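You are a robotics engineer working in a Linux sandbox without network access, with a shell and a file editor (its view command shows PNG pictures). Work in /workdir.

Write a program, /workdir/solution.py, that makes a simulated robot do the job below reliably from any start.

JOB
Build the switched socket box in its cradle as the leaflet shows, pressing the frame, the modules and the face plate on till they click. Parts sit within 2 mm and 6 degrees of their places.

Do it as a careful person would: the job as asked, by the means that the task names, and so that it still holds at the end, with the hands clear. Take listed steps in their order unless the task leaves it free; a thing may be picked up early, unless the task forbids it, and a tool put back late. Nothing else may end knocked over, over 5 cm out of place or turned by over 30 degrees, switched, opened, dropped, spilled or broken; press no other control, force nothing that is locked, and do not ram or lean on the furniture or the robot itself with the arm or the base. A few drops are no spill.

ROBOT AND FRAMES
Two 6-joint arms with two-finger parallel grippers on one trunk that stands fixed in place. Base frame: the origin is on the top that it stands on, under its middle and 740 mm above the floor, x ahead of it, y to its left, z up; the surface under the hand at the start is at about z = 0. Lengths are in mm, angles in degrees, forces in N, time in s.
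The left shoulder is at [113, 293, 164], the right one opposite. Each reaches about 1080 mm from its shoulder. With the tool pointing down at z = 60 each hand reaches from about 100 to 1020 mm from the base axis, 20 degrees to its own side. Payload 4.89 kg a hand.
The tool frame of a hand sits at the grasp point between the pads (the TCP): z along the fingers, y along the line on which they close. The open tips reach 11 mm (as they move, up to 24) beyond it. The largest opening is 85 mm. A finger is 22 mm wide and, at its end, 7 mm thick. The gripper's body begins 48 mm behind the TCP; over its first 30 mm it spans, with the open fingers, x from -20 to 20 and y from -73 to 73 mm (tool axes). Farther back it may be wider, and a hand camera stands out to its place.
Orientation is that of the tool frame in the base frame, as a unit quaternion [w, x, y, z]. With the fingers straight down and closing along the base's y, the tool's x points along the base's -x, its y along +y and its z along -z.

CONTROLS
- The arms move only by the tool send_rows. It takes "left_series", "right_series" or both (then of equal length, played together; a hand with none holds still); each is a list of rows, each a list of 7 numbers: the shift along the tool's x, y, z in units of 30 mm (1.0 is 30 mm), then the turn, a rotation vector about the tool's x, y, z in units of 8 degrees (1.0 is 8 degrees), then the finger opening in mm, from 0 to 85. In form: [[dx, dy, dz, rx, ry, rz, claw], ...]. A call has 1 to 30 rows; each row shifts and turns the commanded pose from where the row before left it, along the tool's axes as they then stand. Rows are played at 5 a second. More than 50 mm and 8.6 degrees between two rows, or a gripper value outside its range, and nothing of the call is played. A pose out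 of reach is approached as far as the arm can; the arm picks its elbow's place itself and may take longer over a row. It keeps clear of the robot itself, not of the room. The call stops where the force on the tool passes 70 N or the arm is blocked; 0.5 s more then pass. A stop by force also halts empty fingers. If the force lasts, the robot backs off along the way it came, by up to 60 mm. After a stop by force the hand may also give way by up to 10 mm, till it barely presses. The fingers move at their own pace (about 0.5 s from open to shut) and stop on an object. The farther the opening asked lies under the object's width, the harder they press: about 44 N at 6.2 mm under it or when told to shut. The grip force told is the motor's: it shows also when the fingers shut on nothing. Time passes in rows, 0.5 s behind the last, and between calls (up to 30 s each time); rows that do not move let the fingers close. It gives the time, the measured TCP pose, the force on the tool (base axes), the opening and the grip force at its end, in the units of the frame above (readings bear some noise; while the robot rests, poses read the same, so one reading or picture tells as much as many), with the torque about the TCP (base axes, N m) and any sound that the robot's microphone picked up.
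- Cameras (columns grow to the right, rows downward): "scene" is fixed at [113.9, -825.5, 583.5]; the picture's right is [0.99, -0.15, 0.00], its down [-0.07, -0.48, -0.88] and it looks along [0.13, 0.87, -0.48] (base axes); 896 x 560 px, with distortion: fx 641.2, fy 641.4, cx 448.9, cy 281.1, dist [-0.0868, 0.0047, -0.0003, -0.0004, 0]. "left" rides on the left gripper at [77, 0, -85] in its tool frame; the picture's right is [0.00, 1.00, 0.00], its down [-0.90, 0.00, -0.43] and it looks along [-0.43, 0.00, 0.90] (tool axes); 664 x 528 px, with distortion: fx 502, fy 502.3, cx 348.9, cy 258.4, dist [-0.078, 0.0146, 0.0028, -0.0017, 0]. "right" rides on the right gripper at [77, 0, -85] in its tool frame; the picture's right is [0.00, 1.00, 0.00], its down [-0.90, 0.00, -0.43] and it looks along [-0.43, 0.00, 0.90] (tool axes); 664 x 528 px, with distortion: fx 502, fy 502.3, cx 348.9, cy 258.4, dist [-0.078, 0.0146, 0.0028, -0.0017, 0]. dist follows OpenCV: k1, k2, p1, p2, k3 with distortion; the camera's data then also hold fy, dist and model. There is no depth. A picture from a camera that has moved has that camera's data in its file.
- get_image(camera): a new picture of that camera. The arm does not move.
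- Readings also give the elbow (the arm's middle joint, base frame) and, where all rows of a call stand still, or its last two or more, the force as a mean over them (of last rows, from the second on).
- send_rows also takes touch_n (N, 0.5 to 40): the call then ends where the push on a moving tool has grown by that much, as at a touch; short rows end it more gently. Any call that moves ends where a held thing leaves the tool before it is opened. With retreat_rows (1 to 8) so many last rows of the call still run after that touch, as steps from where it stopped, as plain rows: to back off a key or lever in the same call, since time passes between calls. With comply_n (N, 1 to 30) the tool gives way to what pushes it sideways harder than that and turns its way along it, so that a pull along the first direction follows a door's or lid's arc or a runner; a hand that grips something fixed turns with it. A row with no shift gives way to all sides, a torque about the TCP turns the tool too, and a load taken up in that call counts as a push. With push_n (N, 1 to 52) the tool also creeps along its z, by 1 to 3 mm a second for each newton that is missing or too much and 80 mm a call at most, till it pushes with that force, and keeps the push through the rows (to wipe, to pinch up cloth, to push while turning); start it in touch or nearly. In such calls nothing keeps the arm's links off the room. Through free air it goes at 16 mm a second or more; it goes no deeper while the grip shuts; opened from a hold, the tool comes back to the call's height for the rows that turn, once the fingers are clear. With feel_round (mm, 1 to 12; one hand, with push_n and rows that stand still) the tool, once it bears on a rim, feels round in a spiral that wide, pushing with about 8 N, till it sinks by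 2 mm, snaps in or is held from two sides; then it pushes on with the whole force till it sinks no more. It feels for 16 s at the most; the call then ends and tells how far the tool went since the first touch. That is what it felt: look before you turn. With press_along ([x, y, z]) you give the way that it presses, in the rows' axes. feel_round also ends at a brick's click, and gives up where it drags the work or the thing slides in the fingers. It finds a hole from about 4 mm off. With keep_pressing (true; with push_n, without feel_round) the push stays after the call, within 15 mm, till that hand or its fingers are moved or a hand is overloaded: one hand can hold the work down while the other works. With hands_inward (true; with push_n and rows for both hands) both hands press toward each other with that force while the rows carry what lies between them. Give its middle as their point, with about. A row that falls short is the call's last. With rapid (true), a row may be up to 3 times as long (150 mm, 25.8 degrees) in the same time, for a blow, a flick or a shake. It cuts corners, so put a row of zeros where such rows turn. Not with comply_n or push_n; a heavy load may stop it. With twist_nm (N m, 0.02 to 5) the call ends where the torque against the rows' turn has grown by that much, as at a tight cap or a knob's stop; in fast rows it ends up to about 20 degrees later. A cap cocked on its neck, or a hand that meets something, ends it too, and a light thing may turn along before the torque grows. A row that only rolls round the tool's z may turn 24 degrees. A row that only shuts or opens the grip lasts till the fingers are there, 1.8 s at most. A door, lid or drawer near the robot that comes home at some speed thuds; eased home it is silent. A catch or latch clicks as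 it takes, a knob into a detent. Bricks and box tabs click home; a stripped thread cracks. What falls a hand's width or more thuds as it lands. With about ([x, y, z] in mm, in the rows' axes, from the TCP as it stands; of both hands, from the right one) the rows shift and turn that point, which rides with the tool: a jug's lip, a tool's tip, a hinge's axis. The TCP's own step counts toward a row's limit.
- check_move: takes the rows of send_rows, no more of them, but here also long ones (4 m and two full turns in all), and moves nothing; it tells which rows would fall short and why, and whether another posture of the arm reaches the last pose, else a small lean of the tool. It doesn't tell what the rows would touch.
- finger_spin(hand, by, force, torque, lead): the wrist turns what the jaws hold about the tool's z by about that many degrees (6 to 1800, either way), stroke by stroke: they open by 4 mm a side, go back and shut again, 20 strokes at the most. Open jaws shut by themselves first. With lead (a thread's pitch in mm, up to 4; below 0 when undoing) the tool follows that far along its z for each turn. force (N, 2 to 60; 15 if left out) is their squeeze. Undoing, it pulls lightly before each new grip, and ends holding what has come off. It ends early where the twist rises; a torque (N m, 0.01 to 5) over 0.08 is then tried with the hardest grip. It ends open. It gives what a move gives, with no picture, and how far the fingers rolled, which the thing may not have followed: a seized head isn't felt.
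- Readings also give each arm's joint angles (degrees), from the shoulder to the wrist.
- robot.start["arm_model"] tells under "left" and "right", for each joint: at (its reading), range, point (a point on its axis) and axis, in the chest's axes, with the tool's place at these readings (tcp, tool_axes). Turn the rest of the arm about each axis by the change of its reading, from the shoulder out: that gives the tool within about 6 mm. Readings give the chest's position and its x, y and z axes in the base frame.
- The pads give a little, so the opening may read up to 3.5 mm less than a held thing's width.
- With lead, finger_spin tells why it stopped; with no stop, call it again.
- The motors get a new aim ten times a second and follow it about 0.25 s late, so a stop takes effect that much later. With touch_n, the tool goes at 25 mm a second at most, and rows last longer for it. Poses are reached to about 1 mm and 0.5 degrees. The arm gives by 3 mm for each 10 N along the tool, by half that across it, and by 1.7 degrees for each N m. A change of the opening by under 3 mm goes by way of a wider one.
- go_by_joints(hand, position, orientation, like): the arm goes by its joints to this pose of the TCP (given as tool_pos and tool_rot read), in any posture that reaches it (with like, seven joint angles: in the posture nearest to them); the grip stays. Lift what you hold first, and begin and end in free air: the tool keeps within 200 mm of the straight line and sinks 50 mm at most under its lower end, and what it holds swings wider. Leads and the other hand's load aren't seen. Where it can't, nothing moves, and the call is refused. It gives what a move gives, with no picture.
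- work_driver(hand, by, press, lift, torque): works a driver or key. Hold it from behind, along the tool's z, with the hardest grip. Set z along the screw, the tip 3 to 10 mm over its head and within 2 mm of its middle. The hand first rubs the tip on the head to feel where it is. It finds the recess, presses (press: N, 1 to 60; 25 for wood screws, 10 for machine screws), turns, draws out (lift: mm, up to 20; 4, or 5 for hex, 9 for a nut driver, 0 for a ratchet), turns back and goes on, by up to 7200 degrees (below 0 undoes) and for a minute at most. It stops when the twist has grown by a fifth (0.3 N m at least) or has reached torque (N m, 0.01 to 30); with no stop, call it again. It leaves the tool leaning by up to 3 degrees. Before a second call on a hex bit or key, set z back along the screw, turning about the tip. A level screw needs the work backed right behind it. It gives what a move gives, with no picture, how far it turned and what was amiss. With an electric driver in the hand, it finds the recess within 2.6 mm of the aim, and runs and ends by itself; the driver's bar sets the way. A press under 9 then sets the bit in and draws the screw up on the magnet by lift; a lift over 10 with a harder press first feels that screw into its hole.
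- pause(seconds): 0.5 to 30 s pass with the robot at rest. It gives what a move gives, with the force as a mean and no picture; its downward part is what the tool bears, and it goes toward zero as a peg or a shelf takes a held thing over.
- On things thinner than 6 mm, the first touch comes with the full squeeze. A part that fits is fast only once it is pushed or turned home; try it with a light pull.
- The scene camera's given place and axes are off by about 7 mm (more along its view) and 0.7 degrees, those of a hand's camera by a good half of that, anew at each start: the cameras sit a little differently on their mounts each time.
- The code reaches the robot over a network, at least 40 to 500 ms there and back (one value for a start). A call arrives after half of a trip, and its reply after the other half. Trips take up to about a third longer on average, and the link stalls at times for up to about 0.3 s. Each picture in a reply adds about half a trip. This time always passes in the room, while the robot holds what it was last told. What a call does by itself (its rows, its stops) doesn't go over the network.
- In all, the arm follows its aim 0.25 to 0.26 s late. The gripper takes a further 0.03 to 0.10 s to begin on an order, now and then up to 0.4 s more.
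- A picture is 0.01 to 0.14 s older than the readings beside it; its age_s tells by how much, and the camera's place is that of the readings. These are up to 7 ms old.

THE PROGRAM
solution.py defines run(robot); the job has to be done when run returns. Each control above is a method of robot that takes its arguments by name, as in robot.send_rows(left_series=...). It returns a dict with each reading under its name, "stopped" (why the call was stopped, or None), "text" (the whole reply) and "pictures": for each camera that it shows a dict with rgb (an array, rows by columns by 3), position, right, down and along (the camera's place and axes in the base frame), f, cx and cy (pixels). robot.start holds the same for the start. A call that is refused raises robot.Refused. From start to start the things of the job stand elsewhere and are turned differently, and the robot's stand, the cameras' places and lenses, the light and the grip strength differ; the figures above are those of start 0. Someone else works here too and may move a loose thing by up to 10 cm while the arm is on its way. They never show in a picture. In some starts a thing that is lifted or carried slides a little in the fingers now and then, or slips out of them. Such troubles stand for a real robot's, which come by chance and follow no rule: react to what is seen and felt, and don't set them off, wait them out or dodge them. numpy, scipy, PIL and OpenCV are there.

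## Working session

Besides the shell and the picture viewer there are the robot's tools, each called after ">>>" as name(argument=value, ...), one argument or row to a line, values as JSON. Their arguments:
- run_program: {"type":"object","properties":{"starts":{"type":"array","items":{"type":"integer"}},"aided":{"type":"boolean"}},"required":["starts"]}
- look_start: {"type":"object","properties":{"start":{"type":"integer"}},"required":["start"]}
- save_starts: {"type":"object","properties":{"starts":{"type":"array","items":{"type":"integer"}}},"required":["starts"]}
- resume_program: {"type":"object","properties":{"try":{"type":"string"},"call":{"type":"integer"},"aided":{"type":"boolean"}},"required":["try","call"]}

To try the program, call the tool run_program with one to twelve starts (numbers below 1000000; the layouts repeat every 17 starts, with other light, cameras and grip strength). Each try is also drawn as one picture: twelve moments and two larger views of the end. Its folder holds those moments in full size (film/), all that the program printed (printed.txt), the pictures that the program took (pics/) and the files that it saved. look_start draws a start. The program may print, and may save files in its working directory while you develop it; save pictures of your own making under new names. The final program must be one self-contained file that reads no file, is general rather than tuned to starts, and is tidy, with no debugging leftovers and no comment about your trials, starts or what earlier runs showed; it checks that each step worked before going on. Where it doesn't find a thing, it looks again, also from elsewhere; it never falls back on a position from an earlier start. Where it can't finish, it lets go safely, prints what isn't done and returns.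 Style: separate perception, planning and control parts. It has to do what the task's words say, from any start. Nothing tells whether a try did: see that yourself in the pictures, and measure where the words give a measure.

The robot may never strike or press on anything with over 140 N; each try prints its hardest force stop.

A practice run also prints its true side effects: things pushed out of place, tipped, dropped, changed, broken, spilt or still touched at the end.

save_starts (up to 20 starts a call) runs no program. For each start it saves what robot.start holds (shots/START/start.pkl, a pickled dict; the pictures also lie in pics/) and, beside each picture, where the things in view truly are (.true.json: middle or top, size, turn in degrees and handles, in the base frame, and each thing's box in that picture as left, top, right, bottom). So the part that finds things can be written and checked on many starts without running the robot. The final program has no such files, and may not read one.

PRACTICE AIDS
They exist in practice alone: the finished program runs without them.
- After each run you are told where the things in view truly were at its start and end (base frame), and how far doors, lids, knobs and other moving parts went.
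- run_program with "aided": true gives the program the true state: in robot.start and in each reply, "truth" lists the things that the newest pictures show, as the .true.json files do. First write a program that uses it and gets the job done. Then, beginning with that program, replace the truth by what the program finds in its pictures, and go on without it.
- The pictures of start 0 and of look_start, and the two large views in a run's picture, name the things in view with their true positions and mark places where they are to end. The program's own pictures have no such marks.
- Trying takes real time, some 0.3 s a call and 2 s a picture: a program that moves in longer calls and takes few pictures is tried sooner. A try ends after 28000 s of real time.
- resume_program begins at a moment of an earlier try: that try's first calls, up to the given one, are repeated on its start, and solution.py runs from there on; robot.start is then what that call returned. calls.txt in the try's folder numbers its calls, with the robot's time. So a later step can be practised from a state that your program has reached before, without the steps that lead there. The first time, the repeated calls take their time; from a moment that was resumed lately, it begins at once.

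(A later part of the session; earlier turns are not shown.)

```bash
cd /workdir/dev; cat src/22_colour.py
```

```text
# ======================================================================================
# Perception: colours, and finding things by them
# ======================================================================================

# Per material, its looks in light, shade and glare: log brightness, log red/green, log blue/green, and their spreads.
TINTS = np.array([
    (MAT, 4.57, -0.21, -0.14, 0.16, 0.035, 0.025), (MAT, 4.10, -0.21, -0.16, 0.40, 0.045, 0.035),
    (MAT, 4.75, -0.13, -0.15, 0.14, 0.040, 0.025), (WOOD, 4.72, 0.17, -0.28, 0.18, 0.030, 0.035),
    (WOOD, 4.25, 0.19, -0.31, 0.40, 0.035, 0.045), (WOOD, 4.55, 0.00, -0.22, 0.25, 0.100, 0.035),
    (BROWN, 4.15, 0.28, -0.37, 0.45, 0.050, 0.060), (BROWN, 4.85, 0.24, -0.26, 0.20, 0.050, 0.050),
    (WHITE, 5.32, 0.03, -0.04, 0.17, 0.025, 0.025), (WHITE, 4.85, 0.04, -0.06, 0.30, 0.045, 0.040),
    (GREY, 4.80, 0.00, 0.00, 0.13, 0.022, 0.022), (GREY, 4.35, 0.02, -0.02, 0.30, 0.040, 0.040),
    (DARK, 3.85, 0.04, -0.03, 0.22, 0.040, 0.035), (DARK, 3.30, 0.04, -0.07, 0.42, 0.075, 0.065),
    (DARK, 4.35, 0.04, -0.04, 0.35, 0.050, 0.050),
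    (RED, 4.25, 1.03, -0.17, 0.30, 0.120, 0.060), (RED, 4.90, 0.60, -0.14, 0.30, 0.170, 0.060),
    (GREEN, 4.40, -0.58, -0.40, 0.22, 0.120, 0.045), (GREEN, 3.70, -0.63, -0.43, 0.35, 0.140, 0.060),
    (BRASS, 4.80, 0.21, -0.62, 0.30, 0.090, 0.130), (BRASS, 4.30, 0.25, -0.90, 0.30, 0.130, 0.150)], np.float32)
SHADE_BRIGHTNESS = (3.85, 4.15, 4.5, 4.7)     # white in the deep shade inside the shell


def tint_likelihood(tints, row):
    distance = np.square((tints - row[1:4]) / row[4:]) @ np.ones(3, np.float32)
    return np.square(1.0 / np.square(1.0 + distance / 6.0)) / row[4:].prod()


def material_fits(view):
    """For each material and pixel, how well the colour fits, from 0 to 1. The mat and the board give the white balance."""
    logs = np.log(view.rgb + 6.0)
    tints = np.dstack([logs.mean(axis=2), logs[..., 0] - logs[..., 1], logs[..., 2] - logs[..., 1]])
    samples, references = tints[::8, ::8].reshape(-1, 3), TINTS[(0, 3), 1:4]
    cast_of_light = np.zeros(3, np.float32)
    for spread in (0.09, 0.07, 0.05, 0.04, 0.04):
        offsets = samples[:, None] - references - cast_of_light
        weights = np.exp(-0.5 * np.square(offsets / (0.4, spread, spread)).sum(axis=2))
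        cast_of_light += (offsets * weights[..., None]).sum(axis=(0, 1)) / (weights.sum() + 20.0)
    tints -= cast_of_light
    likelihoods = np.zeros((SHADE + 1, *tints.shape[:2]), np.float32)
    likelihoods[UNKNOWN] = 2.0
    for row in TINTS:
        likelihoods[int(row[0])] += tint_likelihood(tints, row)
    fits = np.sqrt(likelihoods / likelihoods.max(axis=0))
    fits[SHADE] = fits[[GREY, DARK]].max(axis=0) * np.interp(tints[..., 0], SHADE_BRIGHTNESS, (0.0, 1.0, 1.0, 0.0))
    return fits


def outline(view, points):
    """The pixel polygon of a convex solid, or None if it lies behind the camera."""
    local = apply(inverse(view.pose), points)
    if np.ptp(local, axis=0).max() > 70.0:
        shares = np.linspace(0.0, 1.0, 9)[:, None, None, None]
        local = (shares * local[:, None] + (1.0 - shares) * local).reshape(-1, 3)
    local = local[local[:, 2] > 10.0]
    return cv2.convexHull(view.pixels(local).round().astype(np.int32)) if len(local) > 2 else None


class Evidence:
    """What each pixel of a view says for each material (up to 1) or for what is known to be there (down to -1)."""

    def __init__(self, view, scene):
        self.view, self.scene = view, list(scene)
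        if view.fits is None:
            view.fits = material_fits(view)
        expected = np.zeros(view.fits.shape, np.uint8)
        expected[:BROWN + 1] = 1
        for shape, placed in self.scene + [view.fingers]:
            margin = 1.5 * view.focal[0] / max(np.linalg.norm(apply(placed, shape.middle) - view.origin), 130.0)
            for points, material in shape.solids:
                polygon = outline(view, apply(placed, points)) if material > BROWN else None
                if polygon is not None:
                    cv2.fillConvexPoly(expected[material], polygon, 1)
                    cv2.polylines(expected[material], [polygon], True, 1, 1 if material == UNKNOWN else int(2 * margin) + 1)
        self.hidden = expected[UNKNOWN] > 0
        expected[UNKNOWN], expected[SHADE] = 1, expected[WHITE]
        self.odds = (view.fits - (view.fits * expected).max(axis=0)) * ~self.hidden
        self.odds[:, (0, -1)] = self.odds[:, :, (0, -1)] = 0.0
        self.unexplained = self.odds[WHITE:UNKNOWN].max(axis=0) > 0.35
        self.striking = self.odds[DARK:UNKNOWN].max(axis=0) > 0.35
        self.on_white = expected[WHITE] > 0

    def index(self, materials, pixels):
        """Where the odds of materials at pixels lie in the flattened array."""
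        width, height = self.view.size
        columns = np.minimum(np.maximum(pixels[..., 0] + 0.5, 0.0), width - 1.0).astype(np.int32)
        rows = np.minimum(np.maximum(pixels[..., 1] + 0.5, 0.0), height - 1.0).astype(np.int32)
        return (materials * height + rows) * width + columns

    def at(self, materials, pixels):
        return self.odds.take(self.index(materials, pixels))


def poses_around(pivot, vectors):
    """The pivot's pose after each of many shifts and turns along its own axes."""
    moves = np.tile(np.eye(4), (len(vectors), 1, 1))
    moves[:, :3, :3], moves[:, :3, 3] = Rotation.from_rotvec(vectors[:, 3:], degrees=True).as_matrix(), vectors[:, :3]
    return pivot @ moves


def fit_colours(evidences, shape, placed, sigmas, frame=None, rounds=7):
    """The pose, within about these sigmas along the given frame's axes, at which a shape covers its colours best."""
    random = np.random.default_rng(0)
    pivot = pose(None if frame is None else frame[:3, :3], apply(placed, shape.middle))
    points, areas, materials = shape.sample(600)
    points, areas = apply(placed, points), areas @ placed[:3, :3].T
    shown = []
    for evidence in evidences:
        sights = points - evidence.view.origin
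        ranges, facing = np.linalg.norm(sights, axis=1), -(unit(sights) * unit(areas)).sum(axis=1)
        distances = cast([(shape, placed), *evidence.scene], evidence.view.origin, unit(sights))[0]
        shown.append(np.where(facing > 0.0, distances > ranges - 4.0, facing > -0.3))
    points, areas = apply(inverse(pivot), points), areas @ pivot[:3, :3]
    mean, spread = np.zeros(6), np.array(sigmas, float)
    for _ in range(rounds):
        vectors = mean + spread * random.standard_normal((100, 6))
        merits = np.zeros(len(vectors))
        for evidence, keep in zip(evidences, shown):
            to_camera = inverse(evidence.view.pose) @ poses_around(pivot, vectors)
            turned = to_camera[:, :3, :3].transpose(0, 2, 1)
            local = points[keep] @ turned + to_camera[:, None, :3, 3]
            weights = np.maximum(-((areas[keep] @ turned) * local).sum(axis=2), 0.0) / np.maximum(local[..., 2], 50.0) ** 3
            merits += (weights * evidence.at(materials[keep], evidence.view.pixels(local))).sum(axis=1)
        merits -= 0.004 * np.abs(merits).max() * np.square(vectors / np.maximum(sigmas, 1e-6)).sum(axis=1)
        best = vectors[np.argsort(-merits)[:12]]
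        mean, spread = best.mean(axis=0), 0.35 * spread + 0.75 * best.std(axis=0)
    return pivot @ twist(mean) @ inverse(pivot) @ placed


def agreement(evidence, shape, placed):
    """How well a posed shape explains the colours (up to 1; small brass marks count extra), and the share of it in view."""
    view = evidence.view
    corners = view.project(apply(placed, shape.corners))
    scale = view.focal[0] / np.linalg.norm(apply(placed, shape.middle) - view.origin)
    low, high = corners.min(axis=0) - 4.0 * scale, corners.max(axis=0) + 4.0 * scale
    stride = max(np.sqrt(np.prod(high - low) / 3000.0), 1.0)
    grid = np.dstack(np.meshgrid(np.arange(low[0], high[0], stride), np.arange(low[1], high[1], stride)))
    pixels = grid.reshape(-1, 2)
    rays = view.rays(pixels)
    distances, materials = cast([(shape, placed)], view.origin, rays)[:2]
    columns, rows = np.clip(pixels + 0.5, 0, view.size - 1).astype(int).T
    covered, open_to_view = np.isfinite(distances), view.inside(pixels, 0.0) & ~evidence.hidden[rows, columns]
    shown = covered & open_to_view & (cast(evidence.scene, view.origin, rays)[0] > distances - 3.0)
    kernel = np.ones((2 * int(3.0 * scale / stride + 0.5) + 1,) * 2, np.uint8)
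    around = cv2.dilate(covered.reshape(grid.shape[:2]).astype(np.uint8), kernel).ravel().astype(bool) & ~covered
    spill = (around & open_to_view & np.where(evidence.on_white, evidence.striking, evidence.unexplained)[rows, columns]).sum()
    odds = evidence.odds[:, rows[shown], columns[shown]]
    due = odds[materials[shown], np.arange(shown.sum())]
    support = due - 0.5 * (odds[np.unique(shape.materials)].max(axis=0) - due)
    weights = np.where((BRASS in shape.materials) & ((materials[shown] == BRASS) | (odds[BRASS] > 0.35)), 3.0, 1.0)
    return float((support @ weights - 0.5 * spill) / max(weights.sum(), 10)), float(shown.sum() / max(covered.sum(), 1))


def level_under(scene, points, ceiling=300.0):
    """The height of the table, or of what is known to stand on it and ends below a ceiling, under points."""
    heights = np.zeros(len(points))
    for shape, placed in scene:
        above = apply(inverse(placed), np.c_[points[:, :2], np.full(len(points), ceiling)])
        heights = np.maximum(heights, ceiling - shape.cast(above, np.tile(-placed[2, :3], (len(points), 1)))[0])
    return heights


def support_level(scene, points, height):
    """The level on which a part rests whose middle is at about this height over these points."""
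    return np.percentile(level_under(scene, points, max(height + 2.0, LOW_FIXTURES)), 80, method="lower")


def set_down(scene, shape, placed, origin):
    """The pose moved along the line of sight from an origin till the shape rests on the scene."""
    middle = apply(placed, shape.middle)
    footprint = middle + 0.75 * (apply(placed, shape.sample(100)[0]) - middle)
    rise = support_level(scene, footprint, middle[2]) - apply(placed, shape.corners)[:, 2].min()
    return shift(*(rise * (origin - middle) / (origin - middle)[2])) @ placed


def spot_before(view, scene, pixel):
    """The point on a pixel's line of sight that lies a little before the known scene."""
    ray = view.rays([pixel])
    behind = min(cast(scene, view.origin, ray)[0][0], np.linalg.norm(view.on_level([pixel], 0.0) - view.origin))
    return view.origin + (behind - 10.0) * ray[0]


@dataclass(eq=False)
class Sighting:
    """A part as the pictures show it."""
    kind: Kind
    pose: np.ndarray
    colours: float
    edges: float
    share: float
    distance: float
    inspected: bool = False
    failures: int = 0

    @property
    def merit(self):
        """How well the pictures bear it out, with a little in favour of a part that stands upright."""
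        return self.colours + self.edges + self.kind.upright_bonus * self.pose[2, 2]

    @property
    def clarity(self):
        return self.merit * min(self.share / 0.9, 1.0) + 0.3 * (self.distance < 280.0) + 0.3 * self.inspected

    @property
    def middle(self):
        return apply(self.pose, self.kind.shape.middle)

    @property
    def tilt(self):
        return angle_between(self.pose[:3, 2], UP)


def blobs(evidence):
    """Patches of unexplained pixels that are big enough for a part, the biggest first: pixels and area in square mm."""
    view, found = evidence.view, []
    size = max(int(round(1.2 * view.focal[0] / view.origin[2])), 3)
    for mask in (evidence.unexplained, evidence.striking & evidence.on_white):
        mask = cv2.morphologyEx(mask.astype(np.uint8), cv2.MORPH_CLOSE, np.ones((2, 2), np.uint8))
        mask = cv2.morphologyEx(mask, cv2.MORPH_OPEN, np.ones((size, size), np.uint8))
        _, labels, stats, centres = cv2.connectedComponentsWithStats(cv2.dilate(mask, np.ones((size + 1, size + 1), np.uint8)))
        ranges = np.linalg.norm(view.on_level(centres, 15.0) - view.origin, axis=1)
        for label in np.flatnonzero(stats[:, 4] * (ranges / view.focal[0]) ** 2 > 70.0):
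            pixels = np.argwhere((labels == label) & (mask > 0))[:, ::-1]
            if label and len(pixels):
                found.append((pixels, len(pixels) * (ranges[label] / view.focal[0]) ** 2))
    return sorted(found, key=lambda blob: -blob[1])


def guesses(evidence, pixels, area, shape, rests):
    """For each way of lying, the rough pose at which a shape covers most of a blob, with the area covered."""
    view = evidence.view
    low, high = pixels.min(axis=0), pixels.max(axis=0)
    centre = (low + high) / 2
    spot = spot_before(view, evidence.scene, centre)
    level = support_level(evidence.scene, spot + box(4.0, 4.0, 0.0), spot[2])
    sight = view.origin - spot
    stride = int(max(3.5 * view.focal[0] / np.linalg.norm(sight), np.sqrt(np.prod(high - low + 1.0) / 200.0)))
    seeds = np.dstack(np.meshgrid(*[np.arange(-span, span + 1) for span in (high - low) // (2 * stride)])).reshape(-1, 2) * stride
    points, areas, materials = shape.sample(260)
    for rest in rests:
        height = level + apply(rest, shape.middle)[2]
        spot = view.on_level([centre], height)[0]
        yaws = np.arange(0.0, 180.0 if abs(rest[2, 2]) > 0.99 else 360.0, 7.5 if shape.half[0] > 30.0 else 15.0)
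        poses = poses_around(shift(*spot[:2], level), np.c_[np.zeros((len(yaws), 5)), yaws]) @ rest
        weights = np.maximum(unit(sight) @ poses[:, :3, :3] @ areas.T, 0.0)
        if weights.sum(axis=1).min() > 3.5 * area:
            continue
        indices = evidence.index(materials, view.project(points @ poses[:, :3, :3].transpose(0, 2, 1) + poses[:, None, :3, 3]))
        merits = np.array([evidence.odds.take(index[weight > 0.0] + (seeds @ (1, view.size[0]))[:, None], mode="clip")
                           @ weight[weight > 0.0] for index, weight in zip(indices, weights)])
        best, seed = np.unravel_index(merits.argmax(), merits.shape)
        if merits.max() > 0.15 * weights[best].sum():
            yield merits.max(), shift(*(view.on_level([centre + seeds[seed]], height)[0] - spot)) @ poses[best]


LYING_STILL = np.array([3.0, 3.0, 0.8, 0.4, 0.4, 10.0])
LYING_ASKEW = np.array([4.0, 4.0, 4.0, 12.0, 12.0, 10.0])
LYING_ANYHOW = np.array([7.0, 7.0, 9.0, 28.0, 28.0, 20.0])


def measure(evidences, kind, placed, sigmas, frame=None):
    """A part's pose in some views, first by its colours and then by its edges, with how well both agree."""
    views, scene = [evidence.view for evidence in evidences], evidences[0].scene
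    rough = fit_colours(evidences, kind.shape, placed, sigmas, frame)
    reach = np.linalg.norm(apply(rough, kind.shape.middle) - views[-1].origin)
    reaches = (5.0, 3.0, 2.0, 1.5) if reach < 280.0 else (3.0, 1.5)
    fitted, edges = fit_edges(views, kind.shape, rough, scene, placed, sigmas, reaches, frame)
    colours, shares = np.array([agreement(evidence, kind.shape, fitted) for evidence in evidences]).T
    return Sighting(kind, fitted, float(colours @ shares / max(shares.sum(), 0.4)), edges, float(shares.max()), reach)


def identify(evidence, pixels, area, kinds):
    """The parts that a blob may be, the likeliest first."""
    candidates = [(merit, kind, placed) for kind in kinds for merit, placed in guesses(evidence, pixels, area, kind.shape, kind.rests)]
    candidates.sort(key=lambda candidate: -candidate[0])
    sightings = []
    for merit, kind, placed in candidates[:5]:
        if merit > 0.65 * candidates[0][0]:
            placed = set_down(evidence.scene, kind.shape, placed, evidence.view.origin)
            sightings.append(measure([evidence], kind, placed, LYING_STILL))
    return sorted(sightings, key=lambda sighting: -sighting.merit)


def find_parts(view, scene, kinds, on_table):
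    """All loose parts that a view shows in front of a known scene."""
    found, tried = [], []
    for _ in range(3):
        evidence = Evidence(view, scene + [(sighting.kind.shape, sighting.pose) for sighting in found])
        evidence.scene, known = list(scene), len(found)
        for pixels, area in blobs(evidence):
            spot = view.on_level([pixels.mean(axis=0)], 15.0)[0]
            if area < 15000.0 and on_table(spot) and not any(np.linalg.norm(spot - other) < 5.0 for other in tried):
                tried.append(spot)
                found += [sighting for sighting in identify(evidence, pixels, area, kinds)[:1] if sighting.merit > 0.55]
        if len(found) == known:
            break
    return found


def scrutinise(evidences, spot, kinds):
    """The part that close views show near a spot, however it lies, or None."""
    starts = []
    for evidence in evidences:
        centre = evidence.view.project(spot)
        near = [(np.linalg.norm(pixels[::7] - centre, axis=1).min(), pixels, area) for pixels, area in blobs(evidence)]
        nearest = min([70.0] + [distance for distance, _, _ in near])
        found = [start for distance, pixels, area in near if distance < nearest + 10.0 for start in identify(evidence, pixels, area, kinds)]
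        starts += sorted((start for start in found if np.linalg.norm(start.middle - spot) < 60.0), key=lambda start: -start.merit)[:3]
    best = None
    for sigmas, handicap, good in ((LYING_STILL, 0.0, 0.0), (LYING_ASKEW, 0.09, np.inf), (LYING_ANYHOW, 0.12, 1.15)):
        if best is None or best[0] < good:
            for start in starts:
                sighting = measure(evidences, start.kind, start.pose, sigmas)
                if best is None or sighting.merit - handicap > best[0]:
                    best = (sighting.merit - handicap, sighting)
    return best and (right_way_round(evidences, best[1]) if best[1].kind is ENTRY else best[1])


def right_way_round(evidences, sighting):
    """Tells head from foot by the edges, for a part whose colours do not show it."""
    views, shape = [evidence.view for evidence in evidences], sighting.kind.shape
    starts = sighting.pose, sighting.pose @ shift(*shape.middle) @ turn("y", 180.0) @ shift(*-shape.middle)
    fits = [fit_edges(views, shape, start, evidences[0].scene, start, LYING_STILL, (2.0, 1.5)) for start in starts]
    placed, edges = max(fits, key=lambda fit: fit[1])
    return replace(sighting, pose=placed, edges=edges)


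def find_box(view, shape):
    """The pose of the shell, with what is in it, in a view, or None. It may be turned the wrong way round."""
    evidence, kind, sightings = Evidence(view, []), Kind("box", shape), []
    for pixels, area in blobs(evidence):
        if 4000.0 < area < 25000.0:
            for _, placed in guesses(evidence, pixels, area, shape, [shift(z=BOARD_THICKNESS)]):
                sightings += [measure([evidence], kind, placed @ turn("z", flip), np.array([4.0, 4.0, 5.0, 0.4, 0.4, 5.0]))
                              for flip in (0.0, 180.0)]
    best = max(sightings, key=lambda sighting: sighting.clarity, default=None)
    return best.pose if best is not None and best.clarity > 1.3 else None


def survey_box(views, shape, candidates, scene, mount):
    """The camera's pose in the tool frame and the box's pose, from views all round it and its rough poses; None if they disagree."""
    sigmas = np.array([7.0, 7.0, 5.0, 0.5, 0.5, 1.5])
    evidences = [Evidence(view, scene) for view in views]
    fits = max(([fit_edges([evidence.view], shape, fit_colours([evidence], shape, rough, sigmas), scene, rough, sigmas,
                           (10.0, 6.0, 4.0, 2.5, 1.5)) for evidence in evidences] for rough in candidates),
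               key=lambda found: sum(edges for _, edges in found))
    clear = [(view, placed) for view, (placed, edges) in zip(views, fits) if edges > 0.4]
    if len(clear) < 3:
        return None
    mount, placed, edges = calibrate([view for view, _ in clear], shape, [placed for _, placed in clear], scene, mount)
    return (mount, placed) if edges > 0.4 else None


def board_turn(views, shell):
    """The board's pose in the shell's frame: the same or turned half round, whichever covers more wood."""
    def wood(turned):
        points = apply(shell @ turned, [(x, y, 0.0) for x in range(-270, 280, 20) for y in range(-50, 150, 10)])
        seen = [(view, pixels[view.inside(pixels)].astype(int)) for view in views for pixels in [view.project(points)]]
        return sum(view.fits[WOOD, pixels[:, 1], pixels[:, 0]].sum() for view, pixels in seen)

    return max((np.eye(4), turn("z", 180.0)), key=wood)


def find_leaflet(view):
    """The pose of the leaflet's foot, a long straight border with the mat before it and paper behind, or None."""
    cell, fits = 3.0, material_fits(view)
    ground = np.dstack(np.meshgrid(np.arange(250.0, 750.0, cell), np.arange(-550.0, 550.0, cell), 0.0))
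    pixels = view.project(ground).astype(np.float32)
    paper = cv2.remap(fits[[WHITE, GREY]].max(axis=0) - fits[MAT], pixels[..., 0], pixels[..., 1], cv2.INTER_LINEAR)
    offsets = np.dstack(np.meshgrid(np.arange(-40, 41) * cell, np.arange(-85, 86) * cell, 0.0))
    best = (0.45, None)
    for yaw in np.arange(-24.0, 25.0, 1.5):
        x, y, _ = np.moveaxis(apply(turn("z", -yaw), offsets), -1, 0)
        sheet = (x > 0.0) & (x < 12.0) & (np.abs(y) < 210.0)
        mat = (np.abs(x) < 12.0) & (np.abs(y) < 245.0) & ~sheet
        merits = cv2.filter2D(paper, -1, (sheet * 1.0 - mat) / (sheet.sum() + mat.sum()), borderType=cv2.BORDER_CONSTANT)
        if merits.max() > best[0]:
            best = (merits.max(), shift(*ground[np.unravel_index(merits.argmax(), merits.shape)]) @ turn("z", yaw))
    return best[1]
```

```bash
cd /workdir/dev; cat src/30_kin.py src/40_control.py
```

```text
# ======================================================================================
# Planning: the arms' reach and clearance
# ======================================================================================

TRAVEL_HEIGHT = 44.0
BETWEEN_ARMS = 16.0


def tip_depth(opening):
    """How far the finger tips reach beyond the tool's grasp point."""
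    return float(np.interp(opening, (0, 10, 20, 30, 40, 50, 60, 70, 85), (24.1, 24.3, 24.0, 23.4, 22.4, 20.9, 18.8, 16.1, 10.5)))


def beads(capsules, spacing=30.0):
    """Spheres (x, y, z, radius) strung along capsules (start, end, radius)."""
    rows = []
    for start, end, radius in capsules:
        start, end = np.asarray(start, float), np.asarray(end, float)
        shares = np.linspace(0.0, 1.0, int(np.linalg.norm(end - start) / spacing) + 2)[:, None]
        rows.append(np.c_[start + shares * (end - start), np.full(len(shares), radius)])
    return np.vstack(rows)


def sphere_gap(first, second):
    return float((cdist(first[:, :3], second[:, :3]) - first[:, 3:] - second[:, 3]).min())


def carried(frame, spheres):
    return np.c_[apply(frame, spheres[:, :3]), spheres[:, 3]]


def lowest(frame, spheres):
    return (apply(frame, spheres[:, :3])[:, 2] - spheres[:, 3]).min()


@lru_cache(maxsize=64)
def finger_spheres(opening):
    """The two fingers in the tool frame."""
    rows = []
    for x, rise in itertools.product((-8.0, -4.0, 0.0, 4.0, 8.0), (3.0, 7.0, 11.0, 16.0, 22.0, 28.0, 34.0)):
        rows.append((x, 3.2, rise, 3.2))
    for x, rise in itertools.product((-4.0, 0.0, 4.0), (8.5, 13.0, 17.5, 22.0, 26.5, 31.0)):
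        rows.append((x, 9.4 if rise < 25.0 else 11.0, rise, 4.0))
    for x in (-10.0, 0.0, 10.0):
        rows += [(x, 11.0, 44.0, 10.0), (x, 22.0, 54.0, 10.0)]
    finger = np.array(rows)
    finger[:, 1] += opening / 2
    finger[:, 2] = tip_depth(opening) - finger[:, 2]
    return np.vstack([finger, finger * (1, -1, 1, 1)])


HAND_SPHERES = beads([((0, -54, -62), (0, 54, -62), 21.0), ((0, 0, -95), (0, 0, -140), 42.0),
                      ((77, -6, -96), (77, 6, -96), 24.0), ((40, 0, -125), (85, 0, -108), 20.0),
                      ((-55, 0, -110), (-55, 0, -125), 25.0)], 15.0)


def hand_spheres(tool, opening):
    return carried(tool, np.vstack([finger_spheres(opening), HAND_SPHERES]))


class Kinematics:
    """One six-joint arm with the elbow up and the wrist over the tool, worked out as if it were the right one."""

    LIMITS = np.array([[-165.0, 165.0], [-70.0, 100.0], [12.0, 155.0], [-60.0, 265.0], [25.0, 155.0], [-170.0, 170.0]])

    def __init__(self, model, chest):
        self.mirror = np.diag([1.0, -np.sign(model["point"][0][1]), 1.0, 1.0])
        points = apply(self.mirror, np.array(model["point"]) + chest)
        tcp = apply(self.mirror, np.array(model["tcp"]) + chest)
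        self.base = points[0]
        across = unit(points[1] - self.base)
        self.shoulder_offset, self.elbow_offset, self.wrist_offset = ((points[i] - self.base) @ across for i in (1, 3, 6))
        self.upper_arm = np.linalg.norm(np.cross(points[3] - points[1], across))
        self.forearm = np.linalg.norm(points[4] - points[3])
        fingers = unit(tcp - points[6])
        self.wrist = np.linalg.norm(np.cross(points[6] - points[5], fingers))
        self.hand = (tcp - points[5]) @ fingers
        self.foot = apply(self.mirror, self.base)
        side, inner = self.shoulder_offset, self.elbow_offset
        links = [((0, 0, 0, -self.base[2]), (0, 0, 0, 0), 78.0, 7),
                 ((0, 0, 0, 0), (0, 0, side + 15, 0), 68.0, 6),
                 ((0, 0, side, 0), (1, 0, side, 0), 52.0, 13),
                 ((1, 0, side + 15, 0), (1, 0, inner, 0), 62.0, 6),
                 ((1, 0, inner, 0), (2, 0, inner, 0), 44.0, 13),
                 ((2, 0, inner - 20, 0), (2, 0, self.wrist_offset, 0), 45.0, 6),
                 ((3, -self.wrist - 20, 0, 0), (3, 0, 0, 0), 45.0, 5),
                 ((3, 0, 0, 20), (3, 0, 0, -100), 45.0, 5)]
        ends = np.array([end for link in links for end in link[:2]], float)
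        self.link_frames, self.link_ends = ends[:, 0].astype(int), np.c_[ends[:, 1:], np.ones(len(ends))]
        self.link_index = np.repeat(np.arange(len(links)), [link[3] for link in links])
        self.link_radii = np.array([link[2] for link in links])[self.link_index]
        shares = np.concatenate([np.linspace(0.0, 1.0, link[3]) for link in links])[:, None]
        picks = np.eye(len(ends))
        self.link_weights = (1.0 - shares) * picks[2 * self.link_index] + shares * picks[2 * self.link_index + 1]

    def joints(self, tool):
        """The joint angles that reach a pose, or None."""
        tool = self.mirror @ tool @ self.mirror
        centre = tool[:3, 3] - self.hand * tool[:3, 2] - self.base
        radius = np.hypot(*centre[:2])
        if radius < self.wrist_offset + 20.0:
            return None
        pan = heading(centre) - np.degrees(np.arcsin(self.wrist_offset / radius))
        local = turn("z", -pan)[:3, :3]
        axes, centre = local @ tool[:3, :3], local @ centre
        link = unit(np.cross(axes[:, 2], (0.0, 1.0, 0.0)))
        out, _, high = centre - self.wrist * link
        cosine = (out ** 2 + high ** 2 - self.upper_arm ** 2 - self.forearm ** 2) / (2 * self.upper_arm * self.forearm)
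        if abs(cosine) > 1.0:
            return None
        elbow = np.arccos(cosine)
        lift = np.arctan2(out, high) - np.arctan2(self.forearm * np.sin(elbow), self.upper_arm + self.forearm * cosine)
        pitch = np.arctan2(-link[2], link[0])
        angles = np.r_[pan, np.degrees([lift, elbow, lift + elbow - pitch, np.arccos(axes[1, 2]),
                                        np.arctan2(link @ axes[:, 1], -link @ axes[:, 0])])]
        inside = np.all(angles >= self.LIMITS[:, 0]) and np.all(angles <= self.LIMITS[:, 1])
        return angles if inside else None

    def forward(self, angles):
        """The tool's pose and spheres along the links at these joint angles."""
        pan, lift, elbow, wrist, tilt, roll = angles
        base = shift(*self.base) @ turn("z", pan)
        upper = base @ turn("y", lift) @ shift(z=self.upper_arm)
        fore = upper @ turn("y", elbow) @ shift(z=self.forearm)
        centre = fore @ turn("y", -wrist) @ shift(self.wrist, self.wrist_offset) @ turn("x", 90.0 - tilt)
        tool = centre @ turn("z", -roll) @ TOOL_DOWN @ shift(z=self.hand)
        frames = self.mirror @ np.array([base, upper, fore, centre])
        ends = np.einsum("nij,nj->ni", frames[self.link_frames], self.link_ends)[:, :3]
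        return self.mirror @ tool @ self.mirror, np.c_[self.link_weights @ ends, self.link_radii]


@dataclass
class Block:
    """A box that the hands must keep out of."""
    pose: np.ndarray
    half: np.ndarray
    owner: object = None


def blocks_of(shape, placed, owner=None):
    spans = [(points.min(axis=0), points.max(axis=0)) for points, _ in shape.solids]
    return [Block(placed @ shift(*(low + high) / 2), (high - low) / 2, owner) for low, high in spans]


def bench_blocks(bench):
    """The obstacles on the bench. What lies behind the leaflet, or far out before it is found, counts as a wall."""
    if bench.leaflet is None:
        return [Block(shift(1100.0), np.array([500.0, 2000.0, 2000.0])), Block(shift(880.0), np.array([500.0, 2000.0, 270.0]))]
    blocks = [Block(shift(apply(bench.leaflet, (190.0, 0.0, 0.0))[0] + 500.0), np.array([500.0, 2000.0, 2000.0])),
              Block(bench.leaflet @ turn("y", 29.0) @ shift(56.0, 0.0, 152.0), np.array([60.0, 218.0, 160.0]))]
    for shape, placed in ((BOARD, bench.board), (bench.box, bench.shell)):
        blocks += [] if placed is None else blocks_of(shape, placed)
    for step in bench.begun - bench.done:
        kind = LEAFLET_STEPS[step][0]
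        blocks.append(Block(bench.seat(step) @ shift(*kind.shape.middle), kind.shape.half + kind.lead_in * UP))
    parts = [part for part in bench.loose if part.edges > CLEAR_EDGES or not bench.on_box(part)]
    return blocks + [block for part in parts for block in blocks_of(part.kind.shape, part.pose, part)]


class Space:
    """What one arm has to keep clear of: the table, blocks on it, the trunk and the other arm."""

    def __init__(self, kinematics, blocks, robot_spheres, leeway=0.0):
        self.kinematics, self.blocks, self.robot_spheres, self.leeway = kinematics, blocks, robot_spheres, leeway
        self.frames = np.array([inverse(block.pose) for block in blocks]).reshape(-1, 4, 4)
        self.halves = np.array([block.half for block in blocks]).reshape(-1, 3)

    def without(self, owner):
        return Space(self.kinematics, [block for block in self.blocks if block.owner is not owner], self.robot_spheres)

    def eased(self):
        """The same space with hardly a margin to the robot itself."""
        return Space(self.kinematics, self.blocks, self.robot_spheres, BETWEEN_ARMS)

    def room(self, spheres):
        """The least distance of spheres from the table and the blocks, up to 40 mm."""
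        least = min((spheres[:, 2] - spheres[:, 3]).min(), 40.0)
        middle = spheres[:, :3].mean(axis=0)
        extent = (np.linalg.norm(spheres[:, :3] - middle, axis=1) + spheres[:, 3]).max()
        near = (np.abs(self.frames[:, :3, :3] @ middle + self.frames[:, :3, 3]) - self.halves).max(axis=1) < extent + 40.0
        if near.any():
            local = spheres[:, :3] @ self.frames[near, :3, :3].transpose(0, 2, 1) + self.frames[near, None, :3, 3]
            outside = np.abs(local) - self.halves[near, None]
            distances = np.linalg.norm(np.maximum(outside, 0.0), axis=2) + np.minimum(outside.max(axis=2), 0.0)
            least = min(least, (distances - spheres[:, 3]).min())
        return float(least)

    def finger_room(self, tool, opening):
        return self.room(carried(tool, finger_spheres(opening)))

    def arm_room(self, tool, opening):
        """The least distance of the hand's body and the wrist from the bench, and of the arm from the robot; below 0 if out of reach."""
        angles = self.kinematics.joints(tool)
        if angles is None:
            return -100.0
        links, index = self.kinematics.forward(angles)[1], self.kinematics.link_index
        body = np.vstack([carried(tool, HAND_SPHERES), links[index >= 5]])
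        hand = np.vstack([body, carried(tool, finger_spheres(opening)[::3])])
        to_robot = min(sphere_gap(np.vstack([hand, links[index >= 2]]), self.robot_spheres), sphere_gap(hand, links[index < 3]) - BETWEEN_ARMS)
        return min(self.room(body), to_robot + self.leeway)

    def allows(self, tool, opening, load=None, margin=6.0):
        """Whether the arm, the fingers and a load (spheres in the tool frame) keep a margin at a pose."""
        if self.arm_room(tool, opening) < min(margin, 6.0) or self.finger_room(tool, opening) < margin:
            return False
        return load is None or self.room(carried(tool, load)) >= margin


def subdivide(waypoints, step, angle):
    """The poses after the first, with more put in so that none lies farther than a step from the last."""
    path = []
    for start, end in zip(waypoints, waypoints[1:]):
        distance, turning = gap(start, end)
        count = int(np.ceil(max(distance / step, turning / angle) - 1e-6))
        path += [blend(start, end, (i + 1) / count) for i in range(count)]
    return path


def crossing(kinematics, start, end, around):
    """Poses from start to end, straight or around the arm's foot, turning the way that the joints allow."""
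    first, last = kinematics.joints(start), kinematics.joints(end)
    if first is None or last is None:
        return None
    count = int(np.ceil(max(gap(start, end)[0] / 40.0, np.abs(last - first).max() / 7.0, 1.0)))
    ends = [tool[:3, 3] - kinematics.foot for tool in (start, end)]
    path = []
    for share in np.linspace(0.0, 1.0, count + 1):
        offset = ends[0] + share * (ends[1] - ends[0])
        if around:
            radius = np.interp(share, (0, 1), [np.hypot(*point[:2]) for point in ends])
            bearing = np.radians(np.interp(share, (0, 1), [heading(point) for point in ends]))
            offset[:2] = radius * np.cos(bearing), radius * np.sin(bearing)
        path.append(pose(kinematics.forward(first + share * (last - first))[0][:3, :3], kinematics.foot + offset))
    return path


def drawn_in(kinematics, tool):
    """The pose at the same height and bearing, close to the arm's foot, with the fingers straight down."""
    offset = (tool[:3, 3] - kinematics.foot) * (1.0, 1.0, 0.0)
    upright = turned_in_place(tool, swing(tool[:3, 2], -UP))
    return shift(*(unit(offset) * 330.0 - offset)) @ upright


def routes(space, start, goal, opening, load=None, margin=8.0):
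    """Free ways from start to goal, the lowest first: up, across and down."""
    kinematics = space.kinematics

    def free(path):
        stages = subdivide(path, 12.0 if min(tool[2, 3] for tool in path) < 140.0 else 30.0, 8.0)
        middle = [tool for tool in stages if min(gap(tool, start)[0], gap(tool, goal)[0]) > 14.0]
        return all(space.allows(tool, opening, load, margin) for i in (3, 1, 2, 0) for tool in middle[i::4])

    hanging = hand_spheres(np.eye(4), opening) if load is None else np.vstack([hand_spheres(np.eye(4), opening), load])
    low = max(min(start[2, 3], goal[2, 3]), *(tool[2, 3] - lowest(tool, hanging) + TRAVEL_HEIGHT + margin for tool in (start, goal)))
    for inward, rise, around in itertools.product((False, True), (0.0, 20.0, 45.0, 90.0, 150.0, 230.0), (False, True)):
        lifted = [shift(z=max(low + rise - tool[2, 3], 0.0)) @ tool for tool in (start, goal)]
        ends = [drawn_in(kinematics, tool) for tool in lifted] if inward else lifted
        across = crossing(kinematics, *ends, around)
        if across is not None and min(lowest(tool, hanging) for tool in across) > TRAVEL_HEIGHT:
            stretches = [across, [start, lifted[0], ends[0]], [ends[1], lifted[1], goal]]
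            if all(free(stretch) for stretch in stretches):
                yield stretches[1] + across + stretches[2]


def viewpoint(target, distance, yaw, lean, mount):
    """The tool pose whose camera looks at a point, leaning from straight down toward the heading yaw."""
    camera = turn("z", yaw) @ turn("y", angle_between(mount[:3, 2], UP) - lean) @ TOOL_DOWN @ mount
    return pose(camera[:3, :3], np.asarray(target) - distance * camera[:3, 2]) @ inverse(mount)


def in_sight(scene, origin, points, slack):
    """How many of the points, or what lies within a slack before them, can be seen from an origin."""
    return (cast(scene, origin, unit(points - origin))[0] > np.linalg.norm(points - origin, axis=1) - slack).sum()


def viewpoints(space, scene, target, distance, leans, mount, near, yaws):
    """Free tool poses that show a spot as well as from above, by the order of the leans and then by the wrist's way from a pose."""
    here, points = space.kinematics.joints(near), target + box(5.0, 5.0, 0.0)
    from_above = in_sight(scene, target + 80.0 * UP, points, 1.0)
    for lean in leans:
        tools = [viewpoint(target, distance, yaw, lean, mount) for yaw in yaws]
        angles = [space.kinematics.joints(tool) for tool in tools]
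        ways = [np.inf if end is None else np.abs(end - (end if here is None else here)).sum() for end in angles]
        for tool in (tools[i] for i in np.argsort(ways)):
            origin = (tool @ mount)[:3, 3]
            if space.allows(tool, 85.0, margin=9.0) and in_sight(scene, origin, points, 45.0) and in_sight(scene, origin, points, 1.0) >= from_above:
                yield tool


# ======================================================================================
# Control: one arm
# ======================================================================================

class Setback(Exception):
    """Something went wrong that may be tried again."""


class Arm:
    """One arm: keeps track of its aim and its readings, moves it and takes its pictures."""

    def __init__(self, robot, side):
        self.robot, self.side = robot, side
        self.kinematics = Kinematics(robot.start["arm_model"][side], np.array(robot.start["chest position"]))
        self.snaps = 0
        self.read(robot.start)
        self.aim, self.claw = self.tool, 85.0
        self.mount, self.calibrated = inverse(self.tool) @ stated_pose(robot.start["pictures"][side]), False

    def read(self, reply):
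        w, x, y, z = reply[self.side + "_tool_rot"]
        self.tool = pose(Rotation.from_quat((x, y, z, w)).as_matrix(), reply[self.side + "_tool_pos"])
        self.joints = np.delete(reply[self.side + "_joint angles"], 2)
        self.opening = reply[self.side + "_opening"]
        self.force = np.array(reply[self.side + "_contact_force"])
        self.stopped = reply["stopped"]
        self.snaps += any("snap" in line or "click" in line for line in reply["text"].splitlines() if line.startswith("heard"))

    def rows(self, path):
        steps = [untwist(inverse(start) @ end) for start, end in zip([self.aim] + path, path)]
        return [[*map(float, step[:3] / 30.0), *map(float, step[3:] / 8.0), float(self.claw)] for step in steps]

    def follow(self, waypoints, step=45.0, rest=1, **options):
        """Moves through the waypoints and rests some rows; tells whether the last one was reached."""
        path = subdivide([self.aim, *waypoints], step, 8.0)
        path += [(path or [self.aim])[-1]] * rest
        for first in range(0, len(path), 30):
            stretch = path[first:first + 30]
            self.read(self.robot.send_rows(**{self.side + "_series": self.rows(stretch)}, **options))
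            distance, angle = gap(self.tool, stretch[-1])
            if self.stopped or distance > 14.0 or angle > 4.0:
                nearest = min([self.aim] + subdivide([self.aim] + stretch, 0.5, 0.5), key=lambda aim: sum(gap(aim, self.tool)))
                self.aim = nearest if gap(nearest, self.tool)[0] < 4.0 else self.tool
                return False
            self.aim = stretch[-1]
        return True

    def go(self, goal, **options):
        """Moves straight to a pose by the way that the readings show to be left."""
        return self.follow([goal @ inverse(self.tool) @ self.aim], **options)

    def settle(self, goal, slack=0.55, **options):
        """Moves straight to a pose and corrects till the hand stands there; tells whether nothing stopped it."""
        for _ in range(4):
            if np.all(np.abs(untwist(inverse(goal) @ self.tool)) < slack * np.array([1.0, 1.0, 1.4, 0.7, 0.7, 0.7])):
                break
            if not self.go(goal, **options):
                return False
        return True

    def lift(self, height, **options):
        return self.follow([shift(z=height) @ self.aim], **options)

    def go_back(self, waypoints):
        """Returns to the first of the waypoints from where the hand was stopped between them."""
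        path = subdivide(waypoints, 20.0, 4.0)
        reached = min(range(len(path)), key=lambda i: sum(gap(path[i], self.tool)), default=0)
        self.follow(path[:reached][::-1] + waypoints[:1])

    def feel_for_opening(self):
        """Presses down lightly and feels round in a small spiral till the held part sinks in."""
        rows, down = self.rows([self.aim] * 5), [*map(float, -self.aim[2, :3])]
        self.read(self.robot.send_rows(**{self.side + "_series": rows}, push_n=10.0, feel_round=2.5, press_along=down))
        self.aim = self.tool

    def can_follow(self, waypoints):
        """Asks the robot whether it can go through the waypoints."""
        path = subdivide([self.aim, *waypoints], 200.0, 30.0) or [self.aim]
        path = [path[i] for i in np.linspace(0, len(path) - 1, min(len(path), 30)).round().astype(int)]
        return "fall short" not in self.robot.check_move(**{self.side + "_series": self.rows(path)})["text"]

    def set_claw(self, opening):
        self.claw = float(np.clip(opening, 0.0, 85.0))
        self.follow([], rest=3)

    def look(self):
        return View(self.robot.get_image(camera=self.side)["pictures"][self.side], self.tool, self.mount, self.opening)
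```

```bash
cd /workdir/dev; cat src/45_hands.py
```

```text
# ======================================================================================
# Control: both hands and what they can do
# ======================================================================================

PARKED = np.array([-120.0, -5.0, 90.0, 85.0, 90.0, -30.0])
ALONG_PADS = np.array([1.0, 0.0, 1.0, 0.0, 1.0, 0.0])
SQUEEZE = 12.0
HOVER = 22.0
GUARD = {"step": 5.0, "touch_n": 6.0}


class Hands:
    """Both arms, of which one works while the other waits out of its way."""

    def __init__(self, robot):
        self.arm, self.other = Arm(robot, "left"), Arm(robot, "right")
        self.bench = Bench([arm.kinematics.foot for arm in (self.arm, self.other)])
        self.hold = None

    def space(self, arm=None):
        """The space of the working arm, or that of the other one once they have changed over."""
        arm = arm or self.arm
        idle, joints = (self.other, self.other.joints) if arm is self.arm else (self.arm, PARKED)
        tool, links = idle.kinematics.forward(joints)
        spheres = np.vstack([links, hand_spheres(tool, 85.0)[::4]]) + (0.0, 0.0, 0.0, BETWEEN_ARMS)
        return Space(arm.kinematics, bench_blocks(self.bench), np.vstack([beads(TRUNK), spheres]))

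    def outline(self, opening):
        """The fingers' opening and the load that a move has to leave room for."""
        return (opening, None) if self.hold is None else (self.hold.width, load_spheres(self.hold))

    def grips(self):
        return self.hold is not None and abs(self.arm.opening - self.hold.width) < 3.6

    def check_hold(self):
        if self.hold is not None and not self.grips():
            raise Setback(f"the {self.hold.kind.name} has slipped out of the fingers")

    def travel(self, goal, opening=85.0, onward=()):
        """Takes the hand to a pose through free air, if it could go on from there through more poses; tells whether it got there."""
        arm = self.arm
        if gap(arm.aim, arm.tool)[0] > 2.5:
            arm.aim = arm.tool
        if self.hold is None:
            arm.claw = opening
        space, start = self.space(), arm.aim
        for way in (space, space.eased()):
            for path in itertools.islice(routes(way, start, goal, *self.outline(opening)), 3):
                if arm.can_follow([*path, *onward]):
                    return self.take(path)
                if onward and arm.can_follow(path):
                    return False
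        return False

    def take(self, path):
        """Follows a free path; where something stops the hand, it goes back. Tells whether it got through."""
        if self.arm.follow(path, step=45.0 if self.hold is None else 30.0):
            return True
        self.check_hold()
        self.arm.go_back(path)
        return False

    def approach(self, goal, way, short, opening=85.0):
        """Takes the hand toward a pose in close quarters, at last gently along a direction, and stops short; tells if there was a way."""
        space = self.space()
        stages = [shift(*(-back * way)) @ goal for back in short + np.arange(0.0, 90.0, 8.0)]
        entry = next((stage for stage in stages if space.allows(stage, *self.outline(opening), margin=9.0)), None)
        if entry is None or not self.travel(entry, opening, [goal]):
            return False
        if not (self.arm.settle(entry, 3.0) and self.arm.settle(stages[0], 2.0, **GUARD)):
            self.check_hold()
            raise Setback("the hand met something on its way in")
        return True

    def rise(self):
        """Lifts the hand out of close quarters, or else draws it back, till the fingers have room to open."""
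        arm, space = self.arm, self.space()
        outlines = [self.outline(opening) for opening in (round(arm.opening), 85.0)]
        moves = (shift(*(distance * way)) for way in (UP, -arm.tool[:3, 2]) for distance in np.arange(0.0, 100.0, 8.0))
        clear = (move for move in moves if all(space.allows(move @ arm.tool, *outline, margin=12.0) for outline in outlines))
        move = next(clear, shift(z=60.0))
        if move[:3, 3].any() and not arm.follow([move @ arm.aim], step=10.0) and self.hold is not None:
            self.check_hold()
            raise Setback(f"the {self.hold.kind.name} did not come along")

    def draw_in(self):
        """Takes both hands up and back from wherever they start, and parks one."""
        for arm in (self.arm, self.other):
            raised = shift(z=max(390.0 - arm.aim[2, 3], 0.0)) @ arm.aim
            arm.follow([raised, drawn_in(arm.kinematics, raised)])
        self.change_over()

    def change_over(self):
        """Parks the working arm and takes the other."""
        if not self.travel(self.arm.kinematics.forward(PARKED)[0]):
            raise Setback("the arm found no way to its parking place")
        self.arm, self.other = self.other, self.arm

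    def look_at(self, target, distance, leans, yaws=range(0, 360, 15)):
        """A view of a point from a distance, or None if the hand has no place for it."""
        tools = viewpoints(self.space(), self.bench.scene(), target, distance, leans, self.arm.mount, self.arm.tool, yaws)
        return self.arm.look() if any(map(self.travel, itertools.islice(tools, 5))) else None

    def look_around(self, target, distance):
        """Up to two views of a point from different sides."""
        first = self.look_at(target, distance, (30.0, 15.0, 45.0, 0.0))
        if first is None:
            return []
        yaw = heading(first.pose[:3, 2])
        second = (self.look_at(target, distance, (40.0, 25.0), yaw + np.array([-110.0, -90.0, -70.0, 70.0, 90.0, 110.0]))
                  or self.look_at(target, distance + 30.0, (45.0, 5.0), yaw + np.array([-45.0, -20.0, 0.0, 20.0, 45.0])))
        return [first] if second is None else [first, second]

    def watch_hold(self):
        """Measures how the part sits in the fingers now, and gives the view."""
        self.check_hold()
        view = self.arm.look()
        self.bench.track_hold(view, self.hold)
        return view

    def pick(self, part, grasp):
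        """Picks a part up; tells whether there was a way to it."""
        arm, around = self.arm, grasp.pose @ shift(y=grasp.aside)
        goal = part.pose @ around
        if not self.approach(goal, goal[:3, 2], APPROACH, grasp.gape):
            return False
        part.inspected = False
        if not self.bench.track_part(arm.look(), part):
            raise Setback(f"the {part.kind.name} no longer lies where it was seen")
        goal = part.pose @ around
        if not (arm.settle(goal @ shift(z=-APPROACH), 1.2, **GUARD) and arm.settle(goal, 0.7, **GUARD)):
            if gap(arm.tool, goal)[0] > 2.0:
                raise Setback(f"the fingers met something at the {part.kind.name}")
            arm.lift(1.0)
        miss = twist(untwist(inverse(arm.tool) @ goal) * ALONG_PADS)
        arm.set_claw(grasp.width - SQUEEZE)
        if abs(arm.opening - grasp.width) > 3.0:
            arm.set_claw(grasp.gape)
            raise Setback(f"the fingers did not close on the {part.kind.name}")
        self.hold = Hold(part.kind, miss @ inverse(grasp.pose) @ turn("z", grasp.flip), grasp.width)
        self.bench.forget(part)
        self.rise()
        self.watch_hold()
        return True

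    def slide(self, part, path):
        """Presses the shut finger tips on a part and slides it along a path; tells whether there was a way to it."""
        arm = self.arm
        if not self.approach(path[0], -UP, APPROACH, 0.0):
            return False
        part.inspected = False
        if not arm.settle(shift(z=5.0) @ path[0], 0.7, **GUARD) or arm.lift(-9.0, step=1.5, touch_n=3.0):
            part.failures += 1
            raise Setback(f"the {part.kind.name} does not lie as it was seen")
        arm.follow([stage @ inverse(path[0]) @ arm.aim for stage in path], push_n=5.0)
        part.pose, arm.aim = path[-1] @ inverse(path[0]) @ part.pose, arm.tool
        self.rise()
        return True

    def let_go(self, clearance):
        """Opens the fingers by a clearance and lifts them away."""
        self.arm.set_claw(self.hold.width + clearance)
        self.hold = None
        self.rise()

    def lay_down(self, rest):
        """Lays the held part on a free spot in one of its ways of lying."""
        arm, hold = self.arm, self.hold
        spots = free_spots(self.bench, hold.kind, (arm.tool @ hold.pose)[:3, 3])
        for place in itertools.islice(resting_places(self.space(), spots, hold, rest, arm.tool), 12):
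            if self.approach(place @ inverse(hold.pose), -UP, 12.0):
                self.watch_hold()
                arm.lift(-20.0, step=1.5, touch_n=3.0)
                self.bench.note(Sighting(hold.kind, place, 0.5, 0.5, 1.0, 0.0))
                return self.let_go(2 * RELEASE_GAP)
        raise Setback(f"there is no place to lay the {hold.kind.name}")

    def over_seat(self, step, height):
        """The tool's pose with the held part at a height over a step's seat."""
        return self.bench.seat(step) @ shift(z=height) @ inverse(self.hold.pose)

    def height_over_seat(self, step):
        return self.arm.tool[2, 3] - self.over_seat(step, 0.0)[2, 3]

    def line_up(self, step, height):
        """Brings the held part to a height over its seat and corrects by sight till it stands there."""
        arm = self.arm
        for _ in range(3):
            free = arm.settle(self.over_seat(step, height), 1.0, **GUARD)
            if not free:
                self.check_hold()
                arm.lift(4.0)
            self.watch_box()
            if free and gap(self.over_seat(step, height), arm.tool)[0] < 2.0:
                break
        if not arm.settle(self.over_seat(step, height), **GUARD):
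            self.check_hold()
            raise Setback(f"something is in the way of the {self.hold.kind.name}")

    def watch_box(self):
        """Measures both the held part and the box under it."""
        view = self.watch_hold()
        if not self.bench.track_shell(view, [(self.hold.kind.shape, view.tool @ self.hold.pose)]):
            self.bench.located = False
            raise Setback("the box no longer stands where it was")

    def insert(self, step):
        """Puts the held part into a step's seat and presses it on; tells whether it clicked."""
        arm, kind, snaps = self.arm, self.hold.kind, self.arm.snaps

        def entered():
            return arm.snaps > snaps or self.height_over_seat(step) < kind.entered

        if not self.approach(self.over_seat(step, 0.0), -UP, kind.lead_in + HOVER):
            raise Setback(f"there is no way to the box with the {kind.name}")
        self.bench.begun.add(step)
        self.watch_box()
        for attempt in range(4):
            self.line_up(step, kind.lead_in + 3.5)
            arm.lift(-kind.lead_in - 8.0, step=2.0, touch_n=5.0)
            if attempt and not entered():
                self.check_hold()
                arm.feel_for_opening()
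            if entered():
                break
            self.check_hold()
            arm.lift(kind.lead_in + 3.5 - self.height_over_seat(step), step=4.0)
        else:
            raise Setback(f"the {kind.name} does not go into its place")
        if kind.snaps and self.grips():
            arm.lift(-7.0 - self.height_over_seat(step), step=1.5, touch_n=16.0)
        self.let_go(RELEASE_GAP)
        return arm.snaps > snaps

    def press(self, step):
        """Presses a part that lies in its place home with the finger tips; tells whether it clicked or went all the way."""
        arm, kind, snaps = self.arm, LEAFLET_STEPS[step][0], self.arm.snaps
        for goal in pressing_poses(self.space(), step, self.bench.seat(step), arm.tool):
            if self.approach(goal, -UP, kind.lead_in + 6.0, kind.press_opening):
                arm.settle(shift(z=kind.lead_in + 6.0) @ goal, 0.8, **GUARD)
                touched = not arm.go(shift(z=-12.0) @ goal, step=1.5, touch_n=26.0 if kind.snaps else 8.0)
                home = arm.snaps > snaps or touched and abs(arm.tool[2, 3] - goal[2, 3]) < 1.2
                self.rise()
                return home
        raise Setback(f"there is no way to press on the {kind.name}")

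    def come_free(self):
        """Gets the hand empty and into free air, whatever went before; gives the spot over which a part was lost, if one was."""
        lost = None
        if self.hold is not None and not self.grips():
            lost, self.hold = apply(self.arm.tool @ self.hold.pose, self.hold.kind.shape.middle) * (1.0, 1.0, 0.0), None
            self.bench.hints.append(lost)
        self.rise()
        if self.hold is not None:
            placed = self.watch_hold().tool @ self.hold.pose
            self.lay_down(min(self.hold.kind.ways_to_lie, key=lambda rest: angle_between(rest[2, :3], placed[2, :3])))
        return lost

    def withdraw(self):
        """Sets down what may still be held, right where it is, and takes the hand away from the work."""
        if self.grips():
            self.arm.lift(-self.arm.tool[2, 3], step=5.0, touch_n=3.0)
            self.let_go(RELEASE_GAP)
        self.hold = None
        self.rise()
        if not self.travel(drawn_in(self.arm.kinematics, shift(z=300.0 - self.arm.aim[2, 3]) @ self.arm.aim)):
            self.arm.lift(max(200.0 - self.arm.aim[2, 3], 0.0))
```

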